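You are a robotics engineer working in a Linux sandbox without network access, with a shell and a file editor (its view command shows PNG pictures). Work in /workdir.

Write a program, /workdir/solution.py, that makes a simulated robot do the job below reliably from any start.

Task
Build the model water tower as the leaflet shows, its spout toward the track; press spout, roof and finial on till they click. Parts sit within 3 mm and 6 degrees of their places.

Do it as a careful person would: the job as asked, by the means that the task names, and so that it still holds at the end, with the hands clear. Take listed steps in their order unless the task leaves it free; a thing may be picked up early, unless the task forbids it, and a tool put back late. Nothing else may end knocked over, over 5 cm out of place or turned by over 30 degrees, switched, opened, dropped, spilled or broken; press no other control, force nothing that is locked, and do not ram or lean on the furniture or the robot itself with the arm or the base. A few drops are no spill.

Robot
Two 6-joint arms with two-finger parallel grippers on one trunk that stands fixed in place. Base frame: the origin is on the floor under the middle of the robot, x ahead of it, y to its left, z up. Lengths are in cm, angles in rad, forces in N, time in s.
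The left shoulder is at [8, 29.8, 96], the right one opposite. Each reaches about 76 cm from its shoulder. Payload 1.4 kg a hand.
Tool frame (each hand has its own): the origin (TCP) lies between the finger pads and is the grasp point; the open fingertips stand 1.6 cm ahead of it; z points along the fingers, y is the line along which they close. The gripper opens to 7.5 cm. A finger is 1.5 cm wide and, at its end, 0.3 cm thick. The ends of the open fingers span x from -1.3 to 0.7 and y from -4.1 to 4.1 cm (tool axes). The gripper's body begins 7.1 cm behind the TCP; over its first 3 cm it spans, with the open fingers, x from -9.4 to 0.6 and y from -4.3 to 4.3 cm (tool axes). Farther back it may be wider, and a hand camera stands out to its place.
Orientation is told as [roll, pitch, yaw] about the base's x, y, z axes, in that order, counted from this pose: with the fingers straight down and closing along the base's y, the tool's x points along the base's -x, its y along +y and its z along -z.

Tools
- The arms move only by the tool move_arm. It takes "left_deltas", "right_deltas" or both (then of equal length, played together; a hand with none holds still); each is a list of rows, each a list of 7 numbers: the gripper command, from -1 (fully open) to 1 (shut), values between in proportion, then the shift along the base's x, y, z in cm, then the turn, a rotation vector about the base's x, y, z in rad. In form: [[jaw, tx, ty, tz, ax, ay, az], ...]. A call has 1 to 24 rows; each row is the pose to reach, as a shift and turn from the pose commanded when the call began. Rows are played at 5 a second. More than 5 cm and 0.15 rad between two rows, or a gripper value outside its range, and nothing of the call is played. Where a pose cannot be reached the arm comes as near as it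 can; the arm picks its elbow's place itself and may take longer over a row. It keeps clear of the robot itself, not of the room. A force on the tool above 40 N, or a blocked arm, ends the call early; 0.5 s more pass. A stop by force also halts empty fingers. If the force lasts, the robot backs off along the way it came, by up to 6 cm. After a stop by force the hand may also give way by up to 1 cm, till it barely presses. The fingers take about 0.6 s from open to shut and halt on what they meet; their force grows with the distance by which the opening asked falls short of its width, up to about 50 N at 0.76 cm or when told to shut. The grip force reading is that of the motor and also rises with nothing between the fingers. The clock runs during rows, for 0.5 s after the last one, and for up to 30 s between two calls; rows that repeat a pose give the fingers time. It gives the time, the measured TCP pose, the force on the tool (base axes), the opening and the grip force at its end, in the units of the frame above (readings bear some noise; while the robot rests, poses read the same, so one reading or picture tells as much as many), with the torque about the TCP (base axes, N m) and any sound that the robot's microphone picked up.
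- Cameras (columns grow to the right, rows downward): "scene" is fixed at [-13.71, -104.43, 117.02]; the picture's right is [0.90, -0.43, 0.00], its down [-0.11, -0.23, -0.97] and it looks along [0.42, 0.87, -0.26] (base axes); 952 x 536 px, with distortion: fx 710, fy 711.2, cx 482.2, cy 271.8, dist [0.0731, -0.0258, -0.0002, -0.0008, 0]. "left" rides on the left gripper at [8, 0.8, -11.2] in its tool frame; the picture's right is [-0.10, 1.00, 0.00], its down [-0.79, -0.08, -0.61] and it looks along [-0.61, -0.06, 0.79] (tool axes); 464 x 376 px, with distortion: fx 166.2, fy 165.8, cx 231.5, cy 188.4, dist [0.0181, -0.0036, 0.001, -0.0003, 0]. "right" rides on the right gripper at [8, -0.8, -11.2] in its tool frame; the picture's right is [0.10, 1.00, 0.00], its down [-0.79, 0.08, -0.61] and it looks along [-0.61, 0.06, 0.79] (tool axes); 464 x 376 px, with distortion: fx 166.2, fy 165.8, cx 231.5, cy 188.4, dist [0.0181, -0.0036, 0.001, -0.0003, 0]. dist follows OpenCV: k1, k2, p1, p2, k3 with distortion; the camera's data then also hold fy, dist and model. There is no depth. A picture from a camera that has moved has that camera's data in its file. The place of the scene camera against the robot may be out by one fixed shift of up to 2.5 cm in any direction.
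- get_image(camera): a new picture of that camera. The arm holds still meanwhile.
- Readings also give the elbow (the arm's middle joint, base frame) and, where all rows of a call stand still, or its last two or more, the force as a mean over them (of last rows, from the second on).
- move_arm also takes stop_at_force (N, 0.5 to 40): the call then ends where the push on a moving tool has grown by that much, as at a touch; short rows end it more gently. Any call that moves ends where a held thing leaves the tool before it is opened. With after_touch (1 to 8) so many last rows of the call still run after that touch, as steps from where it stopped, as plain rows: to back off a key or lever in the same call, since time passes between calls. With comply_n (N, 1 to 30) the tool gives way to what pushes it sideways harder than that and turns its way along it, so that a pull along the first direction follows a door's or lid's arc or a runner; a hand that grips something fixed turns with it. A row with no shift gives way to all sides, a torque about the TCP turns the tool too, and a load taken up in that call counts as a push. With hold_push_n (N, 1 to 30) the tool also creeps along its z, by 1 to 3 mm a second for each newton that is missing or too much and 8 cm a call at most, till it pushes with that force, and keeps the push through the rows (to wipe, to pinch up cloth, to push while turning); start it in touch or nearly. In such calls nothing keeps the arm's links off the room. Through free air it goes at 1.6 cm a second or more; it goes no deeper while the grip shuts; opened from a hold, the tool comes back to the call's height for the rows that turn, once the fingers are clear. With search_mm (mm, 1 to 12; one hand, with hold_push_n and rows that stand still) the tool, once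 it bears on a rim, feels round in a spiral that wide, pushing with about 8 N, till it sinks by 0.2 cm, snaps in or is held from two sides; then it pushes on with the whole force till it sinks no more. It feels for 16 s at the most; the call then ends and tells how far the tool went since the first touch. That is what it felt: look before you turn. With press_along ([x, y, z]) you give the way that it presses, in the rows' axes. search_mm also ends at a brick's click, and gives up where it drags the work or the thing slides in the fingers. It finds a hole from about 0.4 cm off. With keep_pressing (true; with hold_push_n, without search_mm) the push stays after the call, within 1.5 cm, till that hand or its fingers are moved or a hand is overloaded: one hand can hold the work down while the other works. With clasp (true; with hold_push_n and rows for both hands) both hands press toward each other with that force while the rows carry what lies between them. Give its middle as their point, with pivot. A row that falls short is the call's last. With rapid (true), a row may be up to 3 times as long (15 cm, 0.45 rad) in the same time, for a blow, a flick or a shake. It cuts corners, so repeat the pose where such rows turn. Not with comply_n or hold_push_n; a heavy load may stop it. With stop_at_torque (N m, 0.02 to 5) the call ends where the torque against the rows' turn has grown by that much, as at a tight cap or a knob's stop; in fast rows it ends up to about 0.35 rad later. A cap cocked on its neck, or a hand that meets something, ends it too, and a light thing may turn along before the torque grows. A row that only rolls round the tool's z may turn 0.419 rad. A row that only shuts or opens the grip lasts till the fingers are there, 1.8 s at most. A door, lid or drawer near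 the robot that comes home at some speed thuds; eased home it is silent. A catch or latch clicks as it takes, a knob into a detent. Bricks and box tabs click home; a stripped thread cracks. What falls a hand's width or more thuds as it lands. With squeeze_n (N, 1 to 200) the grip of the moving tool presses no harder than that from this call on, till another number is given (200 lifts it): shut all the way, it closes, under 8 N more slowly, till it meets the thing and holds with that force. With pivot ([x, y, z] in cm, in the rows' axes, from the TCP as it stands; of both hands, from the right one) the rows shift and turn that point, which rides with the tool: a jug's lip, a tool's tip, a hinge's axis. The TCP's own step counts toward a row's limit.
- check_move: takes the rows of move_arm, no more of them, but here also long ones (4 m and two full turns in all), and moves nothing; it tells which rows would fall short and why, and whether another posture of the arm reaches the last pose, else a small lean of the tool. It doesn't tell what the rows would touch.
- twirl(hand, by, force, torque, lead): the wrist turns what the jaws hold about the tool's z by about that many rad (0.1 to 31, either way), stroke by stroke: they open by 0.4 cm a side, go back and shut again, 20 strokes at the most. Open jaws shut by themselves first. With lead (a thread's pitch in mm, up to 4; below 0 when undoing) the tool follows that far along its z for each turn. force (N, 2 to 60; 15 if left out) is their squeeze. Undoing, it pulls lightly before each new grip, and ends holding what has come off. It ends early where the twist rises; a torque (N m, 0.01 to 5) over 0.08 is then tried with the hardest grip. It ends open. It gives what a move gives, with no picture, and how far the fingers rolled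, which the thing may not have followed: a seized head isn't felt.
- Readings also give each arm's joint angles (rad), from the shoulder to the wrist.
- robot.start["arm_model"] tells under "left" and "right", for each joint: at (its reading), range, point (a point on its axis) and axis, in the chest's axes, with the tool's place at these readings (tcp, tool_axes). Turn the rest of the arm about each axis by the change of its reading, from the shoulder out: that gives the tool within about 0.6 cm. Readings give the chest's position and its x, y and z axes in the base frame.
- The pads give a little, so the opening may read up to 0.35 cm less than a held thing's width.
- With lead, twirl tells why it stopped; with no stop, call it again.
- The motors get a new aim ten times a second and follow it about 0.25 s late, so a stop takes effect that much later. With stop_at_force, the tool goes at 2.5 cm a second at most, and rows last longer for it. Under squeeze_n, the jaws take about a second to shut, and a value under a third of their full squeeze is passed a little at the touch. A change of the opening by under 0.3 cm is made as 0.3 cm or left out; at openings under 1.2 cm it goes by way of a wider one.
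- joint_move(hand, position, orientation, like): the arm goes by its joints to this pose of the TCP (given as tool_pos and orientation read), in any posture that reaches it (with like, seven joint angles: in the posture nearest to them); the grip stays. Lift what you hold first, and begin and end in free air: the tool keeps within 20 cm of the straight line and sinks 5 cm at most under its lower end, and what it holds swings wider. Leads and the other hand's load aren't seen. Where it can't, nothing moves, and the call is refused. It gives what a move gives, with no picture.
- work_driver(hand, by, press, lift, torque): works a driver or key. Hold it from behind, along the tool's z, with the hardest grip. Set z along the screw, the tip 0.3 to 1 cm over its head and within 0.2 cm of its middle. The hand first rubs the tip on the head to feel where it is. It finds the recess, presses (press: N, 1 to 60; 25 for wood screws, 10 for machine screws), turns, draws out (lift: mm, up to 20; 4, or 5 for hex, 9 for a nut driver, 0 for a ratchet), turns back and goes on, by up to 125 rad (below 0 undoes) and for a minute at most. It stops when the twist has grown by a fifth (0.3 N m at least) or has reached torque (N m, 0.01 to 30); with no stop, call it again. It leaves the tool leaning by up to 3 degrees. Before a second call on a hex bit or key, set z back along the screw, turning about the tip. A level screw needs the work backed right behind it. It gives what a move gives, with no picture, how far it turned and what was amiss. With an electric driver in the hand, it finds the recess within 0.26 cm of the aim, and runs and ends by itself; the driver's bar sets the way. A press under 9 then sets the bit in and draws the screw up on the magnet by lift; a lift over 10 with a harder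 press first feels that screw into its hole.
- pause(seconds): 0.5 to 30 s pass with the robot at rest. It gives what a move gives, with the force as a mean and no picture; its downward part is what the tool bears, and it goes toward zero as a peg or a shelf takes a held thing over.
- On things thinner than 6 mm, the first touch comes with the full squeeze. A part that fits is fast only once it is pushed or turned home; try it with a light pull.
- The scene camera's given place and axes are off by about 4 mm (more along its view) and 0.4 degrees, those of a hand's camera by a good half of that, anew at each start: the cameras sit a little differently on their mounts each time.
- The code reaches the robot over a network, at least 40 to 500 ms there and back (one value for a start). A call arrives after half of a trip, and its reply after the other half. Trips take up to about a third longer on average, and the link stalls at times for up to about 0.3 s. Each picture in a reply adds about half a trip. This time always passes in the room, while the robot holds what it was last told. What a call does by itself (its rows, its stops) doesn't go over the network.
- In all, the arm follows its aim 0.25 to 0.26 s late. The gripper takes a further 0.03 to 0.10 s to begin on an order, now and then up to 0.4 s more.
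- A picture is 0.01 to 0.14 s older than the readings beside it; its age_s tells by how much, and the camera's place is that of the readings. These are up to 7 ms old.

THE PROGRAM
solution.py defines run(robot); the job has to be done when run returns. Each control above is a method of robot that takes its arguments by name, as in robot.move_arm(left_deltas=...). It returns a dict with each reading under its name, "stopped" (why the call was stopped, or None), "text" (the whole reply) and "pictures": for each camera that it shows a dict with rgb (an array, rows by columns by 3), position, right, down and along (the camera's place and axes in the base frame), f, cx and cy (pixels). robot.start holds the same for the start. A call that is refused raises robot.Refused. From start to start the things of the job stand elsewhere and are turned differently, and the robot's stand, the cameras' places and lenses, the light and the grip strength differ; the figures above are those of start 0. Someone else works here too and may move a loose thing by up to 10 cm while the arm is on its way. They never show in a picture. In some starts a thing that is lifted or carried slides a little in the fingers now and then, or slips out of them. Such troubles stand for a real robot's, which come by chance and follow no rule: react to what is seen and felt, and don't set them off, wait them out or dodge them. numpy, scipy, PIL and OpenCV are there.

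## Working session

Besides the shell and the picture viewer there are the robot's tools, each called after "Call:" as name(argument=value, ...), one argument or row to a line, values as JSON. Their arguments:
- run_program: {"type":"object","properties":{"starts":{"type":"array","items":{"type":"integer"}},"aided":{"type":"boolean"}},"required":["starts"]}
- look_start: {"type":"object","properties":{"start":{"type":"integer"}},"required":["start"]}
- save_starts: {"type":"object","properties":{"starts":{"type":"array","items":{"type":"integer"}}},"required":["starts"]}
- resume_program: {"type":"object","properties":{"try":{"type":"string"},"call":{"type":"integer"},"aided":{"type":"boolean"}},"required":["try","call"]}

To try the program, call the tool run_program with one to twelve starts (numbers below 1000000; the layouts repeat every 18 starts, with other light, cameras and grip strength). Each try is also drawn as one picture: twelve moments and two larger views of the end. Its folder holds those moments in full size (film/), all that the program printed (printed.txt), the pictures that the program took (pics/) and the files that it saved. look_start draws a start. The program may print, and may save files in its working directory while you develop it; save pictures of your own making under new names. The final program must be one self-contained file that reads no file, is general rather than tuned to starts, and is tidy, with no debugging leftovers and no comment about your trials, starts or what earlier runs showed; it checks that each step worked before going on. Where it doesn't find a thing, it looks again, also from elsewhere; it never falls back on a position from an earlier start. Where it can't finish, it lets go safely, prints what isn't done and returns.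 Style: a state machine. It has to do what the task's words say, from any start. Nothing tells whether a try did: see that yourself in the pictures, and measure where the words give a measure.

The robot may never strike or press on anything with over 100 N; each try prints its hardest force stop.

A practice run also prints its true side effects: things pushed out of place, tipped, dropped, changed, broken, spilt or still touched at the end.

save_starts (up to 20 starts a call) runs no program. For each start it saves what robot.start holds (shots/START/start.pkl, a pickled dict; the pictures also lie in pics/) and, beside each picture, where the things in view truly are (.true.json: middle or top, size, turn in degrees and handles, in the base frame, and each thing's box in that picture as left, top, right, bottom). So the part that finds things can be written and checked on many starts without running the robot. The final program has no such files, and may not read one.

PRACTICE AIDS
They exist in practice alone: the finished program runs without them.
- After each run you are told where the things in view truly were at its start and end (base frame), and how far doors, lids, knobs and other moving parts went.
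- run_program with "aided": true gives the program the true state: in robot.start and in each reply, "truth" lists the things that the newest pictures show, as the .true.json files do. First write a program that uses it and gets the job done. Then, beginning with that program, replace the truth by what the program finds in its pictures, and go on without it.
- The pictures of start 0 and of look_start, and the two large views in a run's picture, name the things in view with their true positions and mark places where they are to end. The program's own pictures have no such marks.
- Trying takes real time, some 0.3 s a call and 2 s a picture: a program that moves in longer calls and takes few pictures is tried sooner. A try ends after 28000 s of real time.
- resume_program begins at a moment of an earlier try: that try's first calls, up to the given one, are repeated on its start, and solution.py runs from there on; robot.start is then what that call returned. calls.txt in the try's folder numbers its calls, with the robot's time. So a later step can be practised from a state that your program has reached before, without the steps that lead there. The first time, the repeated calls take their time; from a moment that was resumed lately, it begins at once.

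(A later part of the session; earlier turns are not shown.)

```bash
cd /workdir && wc -l src/*.py dev/*.py && cat src/a_geom.py src/b_shape.py
```

```text
   192 src/a_geom.py
   177 src/b_shape.py
   221 src/c_view.py
   196 src/d_parts.py
   319 src/e_world.py
   222 src/f_move.py
   189 src/g_grasp.py
   233 src/h_find.py
   180 src/i_hands.py
     1 src/k_job.py
    82 dev/ba.py
    13 dev/crops.py
    53 dev/ex.py
    86 dev/harness.py
    40 dev/mock.py
     7 dev/ov.py
    97 dev/pparts.py
    17 dev/rect.py
    17 dev/replay.py
    13 dev/sh.py
    13 dev/sheet.py
    18 dev/steps.py
     7 dev/sv.py
    17 dev/t1.py
    14 dev/t10.py
    13 dev/t11.py
    34 dev/t12.py
    21 dev/t13.py
    16 dev/t14.py
    16 dev/t15.py
    12 dev/t16.py
    10 dev/t17.py
     9 dev/t18.py
    15 dev/t19.py
    14 dev/t2.py
    14 dev/t20.py
    13 dev/t21.py
    28 dev/t22.py
    15 dev/t23.py
    29 dev/t24.py
    22 dev/t25.py
    31 dev/t26.py
    28 dev/t27.py
    14 dev/t28.py
    13 dev/t3.py
    14 dev/t4.py
    42 dev/t5.py
     8 dev/t6.py
     9 dev/t7.py
    14 dev/t8.py
    36 dev/t9.py
    16 dev/tk.py
    15 dev/vw.py
  2945 total
import math

import cv2
import numpy as np

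# ----------------------------------------------------------------------------
# Rigid motions (4 x 4 matrices, cm and rad)
# ----------------------------------------------------------------------------
X, Y, Z = np.eye(3)
HAND_DOWN = np.diag([-1.0, 1.0, -1.0])


def unit(v):
    v = np.asarray(v, float)
    return v / np.maximum(np.linalg.norm(v, axis=-1, keepdims=True), 1e-12)


def norm(v):
    return float(np.linalg.norm(v))


def wrap(a):
    return (a + np.pi) % (2 * np.pi) - np.pi


def rot(v):
    return cv2.Rodrigues(np.asarray(v, float))[0]


def rotvec(R):
    w = 0.5 * np.array([R[2, 1] - R[1, 2], R[0, 2] - R[2, 0], R[1, 0] - R[0, 1]])
    s, c = norm(w), 0.5 * (R[0, 0] + R[1, 1] + R[2, 2] - 1)
    if s > 1e-4:
        return w * (math.atan2(s, c) / s)
    return w if c > 0 else cv2.Rodrigues(np.array(R))[0].ravel()


def pose(R=None, p=(0, 0, 0)):
    T = np.eye(4)
    if R is not None:
        T[:3, :3] = R
    T[:3, 3] = p
    return T


def inv(T):
    return pose(T[:3, :3].T, -T[:3, :3].T @ T[:3, 3])


def apply(T, pts):
    return np.asarray(pts, float) @ T[:3, :3].T + T[:3, 3]


def shifted(T, d):
    return pose(T[:3, :3], T[:3, 3] + d)


def nudged(T, d):
    """T shifted by d[:3] and turned about its own origin by d[3:], both in the parent's axes."""
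    return pose(rot(d[3:6]) @ T[:3, :3], T[:3, 3] + d[:3])


def gap(A, B):
    """The nudge that takes A to B."""
    return np.r_[B[:3, 3] - A[:3, 3], rotvec(B[:3, :3] @ A[:3, :3].T)]


def carry(r):
    """The matrix that turns a nudge about some point into the same nudge about that point plus r."""
    A = np.eye(6)
    A[:3, 3:] = [[0, r[2], -r[1]], [-r[2], 0, r[0]], [r[1], -r[0], 0]]
    return A


def turned(R):
    """The matrix that carries a nudge from the axes R into their parent's."""
    return np.kron(np.eye(2), R)


def spread(shift, turn):
    """The covariance of a nudge with these standard deviations (one number, or one for each axis)."""
    return np.diag(np.r_[np.broadcast_to(shift, 3), np.broadcast_to(turn, 3)] ** 2.0)


def between(A, B, s):
    return nudged(A, s * gap(A, B))


def yaw_of(T):
    return math.atan2(T[1, 0], T[0, 0])


def angle(a, b):
    return math.acos(float(np.clip(unit(a) @ unit(b), -1, 1)))


def turn_onto(a, b):
    """The shortest rotation that takes direction a to direction b."""
    axis = np.cross(unit(a), unit(b))
    if norm(axis) < 1e-9:
        axis = np.cross(a, X if abs(unit(a)[0]) < 0.9 else Y)
    return rot(unit(axis) * angle(a, b))


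def tool_axes(closing, fingers):
    y, z = unit(closing), unit(fingers)
    return np.column_stack([np.cross(y, z), y, z])


def from_rpy(rpy):
    return rot(Z * rpy[2]) @ rot(Y * rpy[1]) @ rot(X * rpy[0]) @ HAND_DOWN


def to_rpy(R):
    M = R @ HAND_DOWN
    return [math.atan2(M[2, 1], M[2, 2]), -math.asin(float(np.clip(M[2, 0], -1, 1))),
            math.atan2(M[1, 0], M[0, 0])]


# ----------------------------------------------------------------------------
# Arm kinematics: base turn, three parallel pitch joints, wrist yaw, wrist roll
# ----------------------------------------------------------------------------
REAL_JOINTS = [0, 1, 3, 4, 5, 6]


class Kinematics:
    def __init__(self, model, chest):
        self.at = np.array(model["at"])[REAL_JOINTS]
        self.limits = np.array(model["range"])[REAL_JOINTS]
        self.points = apply(chest, np.array(model["point"])[REAL_JOINTS])
        self.axes = unit(np.array(model["axis"])[REAL_JOINTS] @ chest[:3, :3].T)
        u, _, vt = np.linalg.svd(np.array(model["tool_axes"]).T)
        self.tool = chest @ pose(u @ vt, model["tcp"])
        p, a = self.points, self.axes
        wrist = p[5] + a[5] * ((p[4] - p[5]) @ a[5])
        self.wrist_in_tool = apply(inv(self.tool), wrist)
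        out = unit(np.cross(a[1], Z))
        self.azimuth = math.atan2(out[1], out[0])
        flat = [np.array([(v - p[0]) @ out, v[2]]) for v in (p[1], p[2], p[3], wrist)]
        self.shoulder = flat[0]
        self.lengths = [norm(flat[i + 1] - flat[i]) for i in range(3)]
        self.slopes = [math.atan2(*(flat[i + 1] - flat[i])[::-1]) for i in range(3)]
        self.turn_sense = np.sign(a[0, 2])
        hand = unit(wrist - p[3])
        self.yaw_sense = np.sign(a[4] @ np.cross(hand, a[1]))
        along = a[5] * np.sign(a[5] @ self.tool[:3, 2])
        self.roll_sense = np.sign(a[5] @ along)
        self.yaw_at = math.asin(along @ a[1])
        across = self.tool[:3, :3].T @ np.cross(hand, a[1])
        self.roll_at = math.atan2(across[1], across[0])

    def chain(self, q):
        """The joints' points and axes, and the tool's pose, at the joint angles q."""
        T = np.eye(4)
        points, axes = np.zeros((6, 3)), np.zeros((6, 3))
        for i in range(6):
            points[i], axes[i] = apply(T, self.points[i]), T[:3, :3] @ self.axes[i]
            R = rot(self.axes[i] * (q[i] - self.at[i]))
            T = T @ pose(R, self.points[i] - R @ self.points[i])
        return points, axes, T @ self.tool

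    def forward(self, q):
        return self.chain(q)[2]

    def inverse(self, T):
        """The joint angles for the tool pose (or poses) T with the elbow up; NaN beyond reach."""
        R = T[..., :3, :3]
        w, along = R @ self.wrist_in_tool + T[..., :3, 3], R[..., 2]
        dx, dy = w[..., 0] - self.points[0, 0], w[..., 1] - self.points[0, 1]
        azimuth = np.arctan2(dy, dx)
        ca, sa = np.cos(azimuth), np.sin(azimuth)
        slope = np.arctan2(along[..., 2], along[..., 0] * ca + along[..., 1] * sa)
        slope = slope - 2 * np.pi * (slope > np.pi / 2)
        cs, ss = np.cos(slope), np.sin(slope)
        a, b, c = self.lengths
        r, h = np.hypot(dx, dy) - c * cs - self.shoulder[0], w[..., 2] - c * ss - self.shoulder[1]
        d = np.hypot(r, h)
        d = np.where((abs(a - b) + 5 < d) & (d < a + b), d, np.nan)
        upper = np.arctan2(h, r) + np.arccos((a * a + d * d - b * b) / (2 * a * d))
        fore = upper - np.arccos((d * d - a * a - b * b) / (2 * a * b))
        pitch = [self.slopes[0] - upper, self.slopes[1] - fore, self.slopes[2] - slope]
        across = np.einsum("...i,...ij->...j", np.stack([-ss * ca, -ss * sa, cs], -1), R)
        yaw = np.arcsin(np.clip(along[..., 1] * ca - along[..., 0] * sa, -1, 1))
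        roll = np.arctan2(across[..., 1], across[..., 0])
        return wrap(self.at + np.stack([self.turn_sense * (azimuth - self.azimuth), pitch[0], pitch[1] - pitch[0],
                                        pitch[2] - pitch[1], self.yaw_sense * (yaw - self.yaw_at),
                                        -self.roll_sense * (roll - self.roll_at)], -1))

    def slack(self, q):
        """How far (rad) the joints keep from their limits and from a stretched elbow or a folded wrist."""
        room = np.minimum(q - self.limits[:, 0], self.limits[:, 1] - q)
        return np.nan_to_num((room - [0, 0, 0.25, 0, 0.2, 0]).min(-1), nan=-1.0)
from a_geom import *
from scipy.spatial import ConvexHull

# ----------------------------------------------------------------------------
# Shapes: unions of convex solids, with the edges that a camera can see
# ----------------------------------------------------------------------------
SIDES = 16


def ring(r, z, n=SIDES):
    a = np.arange(n) * 2 * np.pi / n
    return np.column_stack([r * np.cos(a), r * np.sin(a), np.full(n, float(z))])


def corners(lo, hi):
    return np.array([[x, y, z] for x in (lo[0], hi[0]) for y in (lo[1], hi[1]) for z in (lo[2], hi[2])], float)


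class Shape:
    def __init__(self, step):
        self.step = step
        self.faces, self.colours, self.hulls, self.flanks = [], [], [], []
        self.points, self.tangents, self.weights = [np.zeros((0, 3))], [np.zeros((0, 3))], [np.zeros(0)]

    def line(self, a, b, weight=1.0):
        n = max(1, round(norm(b - a) / self.step))
        margin = min(0.1, 0.12 / norm(b - a))
        s = margin + (1 - 2 * margin) * (np.arange(n) + 0.5) / n
        self.points.append(a + np.outer(s, b - a))
        self.tangents.append(np.tile(unit(b - a), (n, 1)))
        self.weights.append(np.full(n, weight))

    def circle(self, r, z, T, weight=1.0):
        p = ring(r, z, max(8, round(2 * np.pi * r / self.step)))
        self.points.append(apply(T, p))
        self.tangents.append(unit(np.cross(Z, p)) @ T[:3, :3].T)
        self.weights.append(np.full(len(p), weight))

    def solid(self, vertices, colour, weight=1.0):
        hull = ConvexHull(vertices)
        planes = hull.equations
        self.faces.append(planes[np.unique(planes.round(3) + 0.0, axis=0, return_index=True)[1]])
        self.colours.append(colour)
        self.hulls.append(np.asarray(vertices, float)[hull.vertices])
        for i, others in enumerate(hull.neighbors if weight else []):
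            for j in others[others > i]:
                if planes[i, :3] @ planes[j, :3] < 0.95:
                    self.line(*hull.points[np.intersect1d(hull.simplices[i], hull.simplices[j])], weight)
        return self

    def box(self, x, y, z, colour, weight=1.0):
        """A box; each span is a pair, or a width about zero."""
        spans = [s if np.ndim(s) else (-s / 2, s / 2) for s in (x, y, z)]
        return self.solid(corners(*zip(*spans)), colour, weight)

    def lathe(self, profile, colour, T=np.eye(4), weight=1.0, rims=True):
        """A convex body of revolution about T's z axis from (radius, height) pairs."""
        self.solid(apply(T, np.vstack([ring(r, z) for r, z in profile])), colour, 0)
        if weight:
            self.flanks += [(T, a, b, weight) for a, b in zip(profile, profile[1:])]
            for r, z in profile:
                if rims and r > 0.15:
                    self.circle(r, z, T, weight)
        return self

    def rod(self, a, b, r, colour, weight=1.0):
        a, b = np.array(a, float), np.array(b, float)
        return self.lathe([(r, 0), (r, norm(b - a))], colour, pose(turn_onto(Z, b - a), a), weight, False)

    def patch(self, outline, colour, weight=1.0):
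        """A level area of another colour: a print, or the dark mouth of a pocket."""
        outline = np.array(outline, float)
        self.solid(np.vstack([outline + 0.004 * Z, outline - 0.02 * Z]), colour, 0)
        for a, b in zip(outline, np.roll(outline, 1, axis=0)):
            self.line(a, b, weight)
        return self

    def pocket(self, x, y, z, wide, long, colour, weight=1.0):
        return self.patch([[x + i * wide / 2, y + j * long / 2, z] for i, j in ((-1, -1), (1, -1), (1, 1), (-1, 1))],
                          colour, weight)

    def bore(self, x, y, z, r, colour, weight=1.0):
        T = pose(None, [x, y, z])
        self.solid(apply(T, np.vstack([ring(r, -0.004), ring(r, 0.004)])), colour, 0)
        self.circle(r, 0, T, weight)
        return self

    def done(self):
        self.points, self.tangents = np.vstack(self.points), np.vstack(self.tangents)
        self.weights = np.concatenate(self.weights)
        self.planes = np.vstack(self.faces)
        self.owner = np.repeat(np.arange(len(self.faces)), [len(f) for f in self.faces])
        self.first = np.searchsorted(self.owner, np.arange(len(self.faces)))
        self.colours = np.array(self.colours, float)
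        self.vertices = np.vstack(self.hulls)
        self.low, self.high = self.vertices.min(0), self.vertices.max(0)
        self.centre = (self.low + self.high) / 2
        self.radius = float(np.linalg.norm(self.vertices - self.centre, axis=1).max())
        return self

    def skin(self, spacing):
        """Points spread over the surface about that far apart, the corners among them."""
        points = [self.vertices]
        for vertices in self.hulls:
            for a, b, c in vertices[ConvexHull(vertices).simplices]:
                n = math.ceil(2 * max(norm(b - a), norm(c - a), norm(c - b)) / spacing)
                i, j = np.nonzero(np.add.outer(np.arange(n + 1), np.arange(n + 1)) <= n)
                points.append(a + np.outer(i / n, b - a) + np.outer(j / n, c - a))
        points = np.vstack(points)
        points = points[self.distance(np.eye(4), points) > -0.03]
        return points[np.unique(np.floor(points / spacing), axis=0, return_index=True)[1]]

    def speckle(self, count):
        """About that many points on the outer surface, each with its normal (as long as its area) and colour."""
        rng, hulls = np.random.default_rng(0), [ConvexHull(vertices) for vertices in self.hulls]
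        shares, rows = np.sqrt([hull.area for hull in hulls]), []
        for hull, colour, share in zip(hulls, self.colours, shares / shares.sum()):
            a, b, c = hull.points[hull.simplices].transpose(1, 0, 2)
            areas, n = np.linalg.norm(np.cross(b - a, c - a), axis=1), 4 + round(count * share)
            face = np.searchsorted(np.cumsum(areas) / areas.sum(), (np.arange(8 * n) + 0.5) / (8 * n))
            u, v = np.sort(rng.random((2, 8 * n, 1)), 0)
            points, normals = u * a[face] + (v - u) * b[face] + (1 - v) * c[face], hull.equations[face, :3]
            outer = np.flatnonzero(self.distance(np.eye(4), points + 0.002 * normals) > 0)
            marks, far = np.hstack([points, 0.3 * normals])[outer], np.full(len(outer), np.inf)
            for _ in range(math.ceil(len(outer) / 8)):
                i = far.argmax()
                far = np.minimum(far, np.linalg.norm(marks - marks[i], axis=1))
                rows.append(np.r_[points[outer[i]], normals[outer[i]] * hull.area / n, colour])
        return np.hsplit(np.array(rows), 3)

    def outline(self, eye):
        """Edge points, their tangents and weights, with the flanks of round solids as seen from eye."""
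        points, tangents, weights = [self.points], [self.tangents], [self.weights]
        for T, (r0, z0), (r1, z1), weight in self.flanks:
            e = (eye - T[:3, 3]) @ T[:3, :3]
            c = (r0 + (r1 - r0) * (e[2] - z0) / (z1 - z0)) / max(math.hypot(e[0], e[1]), 1e-6)
            if abs(c) < 0.97:
                n = max(1, round(math.hypot(z1 - z0, r1 - r0) / self.step))
                for side in (-1, 1):
                    phi = math.atan2(e[1], e[0]) + side * math.acos(c)
                    a, b = (apply(T, [r * math.cos(phi), r * math.sin(phi), z]) for r, z in ((r0, z0), (r1, z1)))
                    points.append(a + np.outer((np.arange(n) + 0.5) / n, b - a))
                    tangents.append(np.tile(unit(b - a), (n, 1)))
                    weights.append(np.full(n, weight))
        return np.vstack(points), np.vstack(tangents), np.concatenate(weights)

    def cast(self, T, eye, rays, grow=0.0):
        """Where unit rays from eye first meet the shape at the pose T: distance, colour and normal."""
        depth, colour, normal = np.full(len(rays), np.inf), np.zeros((len(rays), 3)), np.zeros((len(rays), 3))
        to = apply(T, self.centre) - eye
        ahead, reach = rays @ to, self.radius + 2 * grow
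        near = np.flatnonzero((to @ to - ahead ** 2 < reach ** 2) & (ahead > -reach))
        if len(near):
            normals = self.planes[:, :3] @ T[:3, :3].T
            height = normals @ (eye - T[:3, 3]) + self.planes[:, 3] - grow
            slope = (normals @ rays[near].T).astype(np.float32)
            slope[np.abs(slope) < 1e-7] = 1e-7
            t = -height[:, None].astype(np.float32) / slope
            enter = np.where(slope < 0, t, -np.inf)
            t_in = np.maximum.reduceat(enter, self.first)
            t_out = np.minimum.reduceat(np.where(slope > 0, t, np.inf), self.first)
            t_in[(t_in > t_out) | (t_in < 0)] = np.inf
            which = t_in.argmin(0)
            depth[near], colour[near] = t_in.min(0), self.colours[which]
            normal[near] = normals[np.where(self.owner[:, None] == which, enter, -np.inf).argmax(0)]
        return depth, colour, normal

    def distance(self, T, points):
        """A lower bound of each point's distance from the shape at the pose T; below zero inside."""
        local = (points - T[:3, 3]) @ T[:3, :3]
        d = np.linalg.norm(np.maximum(np.maximum(self.low - local, local - self.high), 0), axis=1)
        near = np.flatnonzero(d < 2 + 0.3 * self.radius)
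        if len(near):
            height = self.planes[:, :3] @ local[near].T + self.planes[:, 3:]
            inner = np.maximum.reduceat(height, self.first).min(0)
            d[near] = np.where(d[near] > 0, np.maximum(d[near], inner), inner)
        return d
```

```bash
cd /workdir && cat src/c_view.py src/d_parts.py
```

```text
from b_shape import *

# ----------------------------------------------------------------------------
# Pictures, and the fit of a shape's edges to them
# ----------------------------------------------------------------------------
TABLE_Z = 72.0
TABLE_GREY = np.array([150.0, 150.0, 150.0])


def lookup(image, uv, how=cv2.INTER_LINEAR):
    flat = uv.reshape(-1, 2).astype(np.float32)
    grid = np.pad(flat, ((0, -len(flat) % 256 or 256), (0, 0))).reshape(-1, 256, 2)
    out = cv2.remap(image, grid, None, how, borderMode=cv2.BORDER_REPLICATE)
    return out.reshape((-1,) + image.shape[2:])[:len(flat)].reshape(uv.shape[:-1] + image.shape[2:])


class View:
    """One picture with its lens. T is the camera's pose; its axes are right, down and along."""

    def __init__(self, picture):
        self.rgb = np.asarray(picture["rgb"], np.float32)[..., :3]
        self.size = np.array(self.rgb.shape[1::-1])
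        self.focal = np.array([picture["f"], picture.get("fy", picture["f"])], float)
        self.middle = np.array([picture["cx"], picture["cy"]], float) - 0.45
        self.dist = np.array(picture.get("dist", np.zeros(5)), float)
        u, _, vt = np.linalg.svd(np.column_stack([picture[k] for k in ("right", "down", "along")]))
        self.T = pose(u @ vt, picture["position"])
        self.smooth = cv2.GaussianBlur(self.rgb, (0, 0), 0.5)
        self.du = cv2.Scharr(self.smooth, -1, 1, 0) / 32
        self.dv = cv2.Scharr(self.smooth, -1, 0, 1) / 32
        self.grain = max(0.35, 1.1 * float(np.median(np.abs(self.du.mean(2)))))

    def bend(self, xy):
        k1, k2, p1, p2, k3 = self.dist
        x, y = xy[..., 0], xy[..., 1]
        r2 = np.minimum(x * x + y * y, 5.0)
        k = 1 + r2 * (k1 + r2 * (k2 + r2 * k3))
        return np.stack([x * k + 2 * p1 * x * y + p2 * (r2 + 2 * x * x),
                         y * k + 2 * p2 * x * y + p1 * (r2 + 2 * y * y)], -1)

    def project(self, points):
        c = (points - self.T[:3, 3]) @ self.T[:3, :3]
        depth = np.maximum(c[..., 2:], 0.05)
        return self.bend(np.clip(c[..., :2] / depth, -9, 9)) * self.focal + self.middle

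    def rays(self, uv):
        goal = (np.asarray(uv, float) - self.middle) / self.focal
        xy = goal.copy()
        for _ in range(4):
            xy += goal - self.bend(xy)
        return unit(np.concatenate([xy, np.ones(xy.shape[:-1] + (1,))], -1)) @ self.T[:3, :3].T

    def on_level(self, uv, z):
        rays = self.rays(uv)
        return self.T[:3, 3] + rays * ((z - self.T[2, 3]) / np.minimum(rays[..., 2:], -1e-3))

    def inside(self, uv, border=3):
        return ((uv > border) & (uv < self.size - 1 - border)).all(-1)

    def pixel_rates(self, points, normals):
        """How many pixels each point's picture moves along its 2-D normal for a shift of 1 cm."""
        uv = self.project(points)
        return np.stack([((self.project(points + 0.01 * a) - uv) * normals).sum(-1) for a in (X, Y, Z)], -1) / 0.01


def cast_scene(scene, eye, rays):
    """The first hit of each ray among (shape, pose) pairs, the table or the walls."""
    down = rays[:, 2] < -0.25
    depth = np.where(down, (TABLE_Z - 0.6 - eye[2]) / np.minimum(rays[:, 2], -0.25), 500.0)
    colour = np.where(down[:, None], TABLE_GREY, np.nan)
    normal = np.tile(Z, (len(rays), 1))
    for shape, T in scene:
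        d, c, n = shape.cast(T, eye, rays)
        first = d < depth
        depth[first], colour[first], normal[first] = d[first], c[first], n[first]
    return depth, colour, normal


def shaded(colour, normal):
    return colour * (0.5 + 0.5 * np.maximum(normal[:, 2:], -0.3))


class Edges:
    """The edges of a shape that a view should show, with the step in colour expected across each."""

    def __init__(self, view, shape, T, scene=(), blockers=()):
        eye = view.T[:3, 3]
        local, tangents, weights = shape.outline(apply(inv(T), eye))
        points = apply(T, local)
        uv = view.project(points)
        along = (view.project(points + 0.02 * tangents @ T[:3, :3].T) - uv) / 0.02
        reach = np.linalg.norm(points - eye, axis=1)
        spacing = np.linalg.norm(along, axis=1)
        keep = view.inside(uv) & (spacing > 0.2 * view.focal[0] / reach) & (reach > 2.5)
        rays = unit(points - eye)
        slack = 0.06 + 0.004 * reach
        keep[keep] = shape.cast(T, eye, rays[keep])[0] > (reach - slack)[keep]
        self.possible = float((weights * np.minimum(1, spacing * shape.step / 2.5))[keep].sum())
        for other, at in scene:
            keep[keep] = other.cast(at, eye, rays[keep])[0] > (reach - slack - 0.1)[keep]
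        for other, at, grow in blockers:
            keep[keep] = other.cast(at, eye, rays[keep], grow)[0] > (reach - slack - 1.6 * grow)[keep]
        normals = unit(along[keep] @ [[0, 1], [-1, 0]])
        everything = [(shape, T)] + list(scene) + [b[:2] for b in blockers]
        sides = np.vstack([uv[keep] + 0.7 * normals, uv[keep] - 0.7 * normals])
        depth, colour, facing = cast_scene(everything, eye, view.rays(sides))
        n = len(normals)
        lit = shaded(colour, facing)
        step, level = lit[:n] - lit[n:], (lit[:n] + lit[n:]).mean(1) / 2
        same = (colour[:n] == colour[n:]).all(1)
        crease = (facing[:n] * facing[n:]).sum(1) < 0.8
        real = ~same | crease | (np.abs(depth[:n] - depth[n:]) > 1.0)
        strength = np.nan_to_num(np.linalg.norm(step, axis=1) / (1.73 * level))
        self.sure = np.clip((strength - 0.2) / 0.25, 0, 1)[real] * np.where(same, 0.8, 1.0)[real]
        self.step = unit(np.nan_to_num(step))[real]
        hue = np.nan_to_num(unit(colour[:n]) - unit(colour[n:]))[real]
        self.hue = unit(hue) * np.clip(np.linalg.norm(hue, axis=1, keepdims=True) / 0.12 - 0.3, 0, 1)
        self.local, self.uv, self.normals = local[keep][real], uv[keep][real], normals[real]
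        self.weights = ((weights * np.minimum(1, spacing * shape.step / 2.5))[keep] * np.where(same, 0.4, 1.0))[real]
        self.view, self.shape = view, shape

    def response(self, uv):
        """How much the picture looks like each edge at the pixels uv (edge by candidate by 2), in grey levels."""
        view, n = self.view, self.normals[:, None]
        du, dv = lookup(view.du, uv, cv2.INTER_CUBIC), lookup(view.dv, uv, cv2.INTER_CUBIC)
        across = du * n[..., :1] + dv * n[..., 1:]
        askew = np.linalg.norm(dv * n[..., :1] - du * n[..., 1:], axis=-1)
        size = np.linalg.norm(across, axis=-1)
        signed = (across * self.step[:, None]).sum(-1)
        tone = unit(lookup(view.smooth, uv))
        tint = ((across - tone * (across * tone).sum(-1, keepdims=True)) * self.hue[:, None]).sum(-1)
        sure = self.sure[:, None]
        value = sure * np.maximum(signed, 0.15 * size) + (1 - sure) * size + 1.5 * tint
        return np.maximum(value, 0) * size ** 2 / (size ** 2 + 2 * askew ** 2 + 1e-6) / 1.73

    def profiles(self, T, span):
        """Along each edge's normal: the offsets, the response there, and the offsets' rates for a nudge of T."""
        points = apply(T, self.local)
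        uv = self.view.project(points)
        offsets = np.arange(-span, span + 0.01, 0.5)
        where = uv[:, None] + offsets[:, None] * self.normals[:, None]
        response = self.response(where) * self.view.inside(where, 1)
        rates = self.view.pixel_rates(points, self.normals)
        return offsets, response, np.hstack([rates, np.cross(points - T[:3, 3], rates)])

    def peaks(self, offsets, response):
        """The response's summits: their offsets (to a fraction of a pixel) and how clear each is (0 to 1)."""
        left, mid, right = response[:, :-2], response[:, 1:-1], response[:, 2:]
        top = (mid >= left) & (mid > right)
        fine = offsets[1:-1] + 0.25 * (left - right) / np.minimum(left + right - 2 * mid, -1e-6) * top
        clear = mid ** 2 / (mid ** 2 + (3.0 * self.view.grain + 1.0) ** 2)
        return fine, top * clear * np.sqrt(mid / (response.max(1, keepdims=True) + 1e-6)) ** 0.5


def search_pose(edges, T, cov, rng, tries=1500):
    """The pose within the spread cov whose edges agree best with the picture, by sampling and narrowing."""
    root = np.linalg.cholesky(cov + 1e-12 * np.eye(6))
    rates = edges.profiles(T, 1)[2] @ root
    spread = float(np.percentile(np.linalg.norm(rates, axis=1), 80))
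    if spread < 0.7:
        return T
    offsets, response, _ = edges.profiles(T, min(30, math.ceil(3 * spread + 2)))
    clear = edges.peaks(offsets, response)[1].astype(np.float32)
    pick = rng.permutation(len(clear))[:250]
    clear, rates, weights = clear[pick], rates[pick], edges.weights[pick] / edges.weights[pick].sum()
    rows, best = np.arange(len(pick))[:, None], rng.normal(size=(tries, 6)) * 1.2
    best[0] = 0
    width = max(0.7, spread / 4)
    while True:
        reach = int(4 * width) + 1
        kernel = np.exp(-0.5 * (np.arange(-reach, reach + 1) / (2 * width)) ** 2)
        padded = np.pad(clear, ((0, 0), (reach, reach)))
        table = np.max([k * padded[:, i:i + clear.shape[1]] for i, k in enumerate(kernel)], axis=0)
        table = np.pad(table - table.mean(1, keepdims=True), ((0, 0), (1, 1)))
        step = np.linalg.cholesky(np.linalg.inv(np.eye(6) * 2 + (rates.T * weights) @ rates * 3 / width ** 2))
        for _ in range(3):
            index = np.clip(np.rint((rates @ best.T - offsets[0]) * 2).astype(int), 0, table.shape[1] - 1)
            score = weights @ table[rows, index] - 0.004 * (best ** 2).sum(1)
            elite = best[np.argsort(-score)[:tries // 12]]
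            best = np.vstack([elite] + [elite + rng.normal(size=elite.shape) @ step.T for _ in range(7)])
        if width <= 0.7:
            return nudged(T, root @ best[0])
        width = max(0.7, width / 1.8)


class Fit:
    """A shape's pose fitted to one view, starting from the pose prior with the spread cov.

    info and pull give the picture's own evidence about a nudge d of T: 0.5 d' info d - pull' d is its cost.
    match is the share of the visible edges that were found, seen the share of the edges that nothing hides.
    """

    def __init__(self, view, shape, prior, cov, scene, blockers, rng, start=None):
        self.T, self.match, self.seen, self.count = prior if start is None else start, 0.0, 0.0, 0.0
        edges = Edges(view, shape, self.T, scene, blockers)
        if len(edges.uv) < 8:
            return
        hold = np.linalg.inv(cov + 1e-12 * np.eye(6))
        near = cov if start is None else np.linalg.inv(hold + np.linalg.inv(spread(0.5, 0.04)))
        self.T = search_pose(edges, self.T, near, rng)
        for widths in ((1.5, 1.0), (0.8, 0.6, 0.5, 0.5)):
            if np.abs(view.project(apply(self.T, edges.local)) - edges.uv).max() > 0.7:
                edges = Edges(view, shape, self.T, scene, blockers)
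            if len(edges.uv) < 8:
                return
            offsets, response, rates = edges.profiles(self.T, 4)
            fine, clear = edges.peaks(offsets, response)
            rows, d, away = np.arange(len(fine)), np.zeros(6), gap(prior, self.T)
            for width in np.repeat(widths, 2):
                trust = clear / (1 + ((fine - (rates @ d)[:, None]) / width) ** 2 / 2) ** 2
                chosen = trust.argmax(1)
                found, w = fine[rows, chosen], trust[rows, chosen] * edges.weights / 0.4 ** 2
                self.info = (rates.T * w) @ rates
                d = np.linalg.solve(self.info + hold, rates.T @ (w * found) - hold @ away)
            self.T, self.miss = nudged(self.T, d), found - rates @ d
        self.pull = rates.T @ (w * self.miss)
        self.edges, self.trust = edges, trust[rows, chosen]
        self.count = float(edges.weights.sum())
        self.match = float(edges.weights @ self.trust) / self.count
        self.seen = self.count / max(edges.possible, 1e-6)
        self.surprise = float(gap(prior, self.T) @ hold @ gap(prior, self.T))
from c_view import *
from functools import lru_cache

# ----------------------------------------------------------------------------
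# The kit. A part's frame has its origin under its middle and z up as it is built in;
# the footing's lies on its top under the tower, with the track toward -y.
# ----------------------------------------------------------------------------
CONCRETE, SHADOW, BALLAST = (207, 196, 178), (70, 65, 57), (125, 114, 100)
BOARD, PINE, BROWN = (170, 134, 96), (222, 188, 139), (116, 90, 73)
CREAM, DECK, RED, DARK_RED = (250, 236, 195), (164, 141, 114), (178, 84, 68), (51, 21, 17)
SLATE, WHITE, BLACK, STEEL = (119, 119, 122), (250, 243, 228), (80, 76, 74), (195, 188, 178)


def at(x=0.0, y=0.0, z=0.0, yaw=0.0):
    return pose(rot(Z * yaw), [x, y, z])


def footing_shape():
    s = Shape(0.3).box(15.0, (-9.8, 6.2), (-1.97, 0), CONCRETE)
    s.pocket(0, -7.62, 0, 14.9, 4.24, BALLAST, 0).line(np.array([-7.4, -5.5, 0]), np.array([7.4, -5.5, 0]))
    for y, wide, long in ((-2.1, 5.26, 0.86), (2.1, 5.26, 0.86), (0, 2.06, 2.06), (3.7, 2.06, 0.86)):
        s.pocket(0, y, 0, wide, long, SHADOW)
    return s.done()


def trestle_rack_shape():
    s = Shape(0.6).box(19.0, 22.0, (0, 0.6), BOARD)
    return s.box((-8.5, -0.5), 18.0, (0.6, 1.6), PINE).box((3, 8), (3, 7), (0.6, 1.6), PINE).done()


def tank_rack_shape():
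    s = Shape(0.6).box(19.0, 22.0, (0, 0.6), BOARD)
    for y in (-8.5, -3.0):
        s.box((-7.8, -3.2), (y - 0.3, y + 0.3), (0.6, 1.6), PINE)
    return s.lathe([(0.25, 0.6), (0.25, 1.5)], STEEL, at(1.9, -3.9), 0).done()


def leaflet_shape():
    sheet = [[x, y, z] for x in (-21, 21) for y, z in ((0, 0.15), (0.25, 0), (17.0, 26.5), (17.25, 26.35))]
    return Shape(1.0).solid(np.array(sheet), WHITE).done()


def casing_shape():
    return Shape(0.25).box(2.0, 2.0, (0, 6.9), CREAM).done()


def bent_shape():
    s = Shape(0.25).box(5.2, 0.8, (0, 1.25), BROWN).box(5.2, 0.8, (6.33, 6.93), BROWN)
    s.box(0.54, 0.8, (1.25, 6.33), BROWN)
    for side in (-1, 1):
        s.box((2.1 * side - 0.27, 2.1 * side + 0.27), 0.8, (1.25, 6.33), BROWN)
        s.lathe([(0.19, 6.93), (0.19, 7.55)], BROWN, at(2.0 * side))
        s.rod([2.1 * side, 0, 1.25], [-2.1 * side, 0, 6.4], 0.1, BROWN, 0)
    return s.done()


def platform_shape():
    s = Shape(0.25).box(5.8, (-4.6, 3.1), (0, 0.78), DECK).lathe([(0.5, 0.78), (0.5, 1.5)], DECK)
    s.box(0.44, (-4.12, -3.68), (0.78, 1.65), BLACK)
    for x, y in ((-2, -2.1), (-2, 2.1), (2, -2.1), (2, 2.1)):
        s.bore(x, y, 0.78, 0.25, SHADOW)
    return s.done()


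def spout_shape():
    s = Shape(0.2).box(1.15, 1.15, (0, 3.0), BLACK)
    s.rod([0, -0.5, 1.31], [0, -3.09, 2.95], 0.21, STEEL)
    return s.rod([0, -3.09, 2.95], [0, -3.5, 2.5], 0.21, STEEL).done()


def tank_shape():
    return Shape(0.25).lathe([(2.8, 0), (2.8, 4.96)], RED).bore(0, 0, 4.96, 2.49, DARK_RED).done()


def roof_shape():
    s = Shape(0.25).lathe([(2.4, 0), (2.4, 0.7)], SLATE).lathe([(2.95, 0.7), (2.95, 1.48), (0.35, 3.04)], SLATE)
    return s.lathe([(0.3, 3.04), (0.3, 3.5)], SLATE).done()


def finial_shape():
    s = Shape(0.15).lathe([(0.65, 0), (0.65, 1.22)], WHITE)
    return s.lathe([(0.23, 1.22), (0.44, 1.8), (0.05, 2.36)], WHITE, rims=False).done()


def ladder_shape():
    s = Shape(0.3).box(2.0, 0.8, (0, 1.0), WHITE)
    for side in (-1, 1):
        s.box((0.72 * side - 0.125, 0.72 * side + 0.125), 0.3, (1.0, 12.8), WHITE)
    return s.done()


def resting_poses(shape, twins):
    """The poses in which a shape can lie on level ground with its middle over the origin,
    each with the tilt that it takes to tip it over; the steadiest first."""
    hull, middle = ConvexHull(shape.vertices), shape.skin(shape.radius / 10).mean(0)
    found = []
    for plane in hull.equations:
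        down = plane[:3]
        if all(max(twin[:3, :3] @ down @ -T[2, :3] for twin in twins) < 0.985 for T, _ in found):
            R = turn_onto(down, -Z)
            points = (shape.vertices - middle) @ R.T
            height = -points[:, 2].min()
            foot = ConvexHull(points[points[:, 2] < 0.02 - height, :2])
            margin = math.atan2(-foot.equations[:, 2].max(), height)
            if margin > 0.04:
                found.append((pose(R, height * Z - R @ middle), margin))
    return sorted(found, key=lambda rest: -rest[1])


class Part:
    """A kind of thing: its shape, the turns about z that leave it the same, and where it can be pinched.

    A pinch is a point, the axis along which the fingers close (None: any level one), the width there and a cost.
    """

    def __init__(self, name, shape, folds=1, pinches=(), faces_robot=False):
        self.name, self.shape, self.pinches, self.faces_robot = name, shape, pinches, faces_robot
        self.round = folds > 4
        self.twins = [at(yaw=2 * np.pi * i / folds) for i in range(folds)]
        self.skin = shape.skin(min(0.6, shape.radius / 4) if pinches else 5)
        self.rests = resting_poses(shape, self.twins) if pinches else [(at(z=-shape.low[2]), 1.0)]
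        self.speckles = shape.speckle(120 if pinches else 500)

    def alike(self, A, B):
        """Whether it lies about the same way at both poses."""
        turn = min(norm(gap(A, B @ twin)[3:]) for twin in self.twins)
        return turn < 0.3 and norm(apply(A - B, self.shape.centre)) < 0.2 * self.shape.radius + 0.2


ROUND = 24
FOOTING = Part("footing", footing_shape())
TRESTLE_RACK = Part("trestle rack", trestle_rack_shape(), faces_robot=True)
TANK_RACK = Part("tank rack", tank_rack_shape(), faces_robot=True)
LEAFLET = Part("leaflet", leaflet_shape(), faces_robot=True)
CASING = Part("frost casing", casing_shape(), 4,
              [((0, 0, z), axis, 2.0, cost) for z, cost in ((5.7, 0), (3.9, 0.5)) for axis in (X, Y)])
BENT = Part("bent", bent_shape(), 2, [((0, 0, 6.6), X, 5.2, 0), ((0, 0, 6.45), Y, 0.8, 0.3), ((0, 0, 4.0), X, 4.74, 0.6)])
PLATFORM = Part("platform", platform_shape(), 1,
                [((0, y, 0.5), X, 5.8, cost) for y, cost in ((-0.6, 0), (0.9, 0.3), (-2.0, 0.3))]
                + [((0, 0, 1.25), rot(Z * turn) @ X, 1.0, 1.0) for turn in np.arange(6) * np.pi / 6])
SPOUT = Part("spout", spout_shape(), 1, [((0, 0, 2.3), X, 1.15, 0), ((0, 0, 2.55), Y, 1.15, 0.3), ((0, 0, 1.5), Z, 3.0, 0.5)])
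TANK = Part("tank", tank_shape(), ROUND, [((0, 0, 3.8), None, 5.6, 0)])
ROOF = Part("roof", roof_shape(), ROUND, [((0, 0, 1.15), None, 5.9, 0)])
FINIAL = Part("finial", finial_shape(), ROUND, [((0, 0, 0.8), None, 1.3, 0)])
LADDER = Part("ladder", ladder_shape(), 2, [((0, 0, z), X, 1.7, cost) for z, cost in ((12.2, 0), (9.0, 0.1), (5.0, 0.3))]
              + [((0.6, 0, z), Y, 0.3, 1.0) for z in (12.2, 9.5, 5.0)])

# ----------------------------------------------------------------------------
# The gripper, in the tool's frame
# ----------------------------------------------------------------------------
OPEN = 7.5
GRIPPER_GREY = (64, 64, 66)
FINGER_SECTIONS = [(1.51, -0.56, 0.0, 0.26), (-1.14, -2.78, 0.04, 0.735), (-2.85, -4.65, 0.15, 1.45),
                   (-4.6, -9.3, 0.3, 3.2), (-6.0, -9.3, 0.3, 3.2)]  # z, back x, inner y, outer y


def add_finger(shape, side, width):
    cuts = [np.array([[x, side * (width / 2 + y), z] for y in (inner, outer) for x in (0.62, back)])
            for z, back, inner, outer in FINGER_SECTIONS]
    for a, b in zip(cuts, cuts[1:]):
        shape.solid(np.vstack([a, b]), GRIPPER_GREY, 0)
    for a, b in zip(cuts[:2], cuts[1:3]):
        shape.line(a[1], b[1])
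        shape.line(a[2], b[2])
    shape.line(cuts[0][0], cuts[0][1])
    shape.line(cuts[0][0], cuts[0][2])
    return shape


def add_palm(shape):
    shape.box((-9.4, 0.7), 8.8, (-8.2, -4.7), GRIPPER_GREY, 0)
    return shape.lathe([(2.8, -20), (2.8, -8.2)], GRIPPER_GREY, at(-4.4), 0)


def add_camera(shape):
    return shape.box((-2, 8), 1.6, (-12.2, -11.2), GRIPPER_GREY, 0).box((7.6, 9.9), 3.2, (-12.9, -10.6), GRIPPER_GREY, 0)


@lru_cache(maxsize=200)
def hand_shape(width, camera=False):
    shape = add_palm(add_finger(add_finger(Shape(0.25), 1, width), -1, width))
    return (add_camera(shape) if camera else shape).done()


def hand_skin():
    """Points on the shut gripper, the side (-1, 0, 1) that each moves to as it opens, and a radius for each."""
    finger = add_finger(Shape(1), 1, 0).done()
    fine, coarse = finger.skin(0.45), finger.skin(1.5)
    one = np.vstack([fine[fine[:, 2] > -1.5], coarse[coarse[:, 2] <= -1.5]])
    palm = add_camera(add_palm(Shape(1))).done().skin(2.2)
    points = np.vstack([one, one * [1, -1, 1], palm])
    sides = np.repeat([1, -1, 0], [len(one), len(one), len(palm)])
    return points, sides, np.interp(-points[:, 2], [-1.5, 1.5, 5, 10], [0.05, 0.1, 0.4, 0.6])


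HAND_POINTS, HAND_SIDES, HAND_RADII = hand_skin()
```

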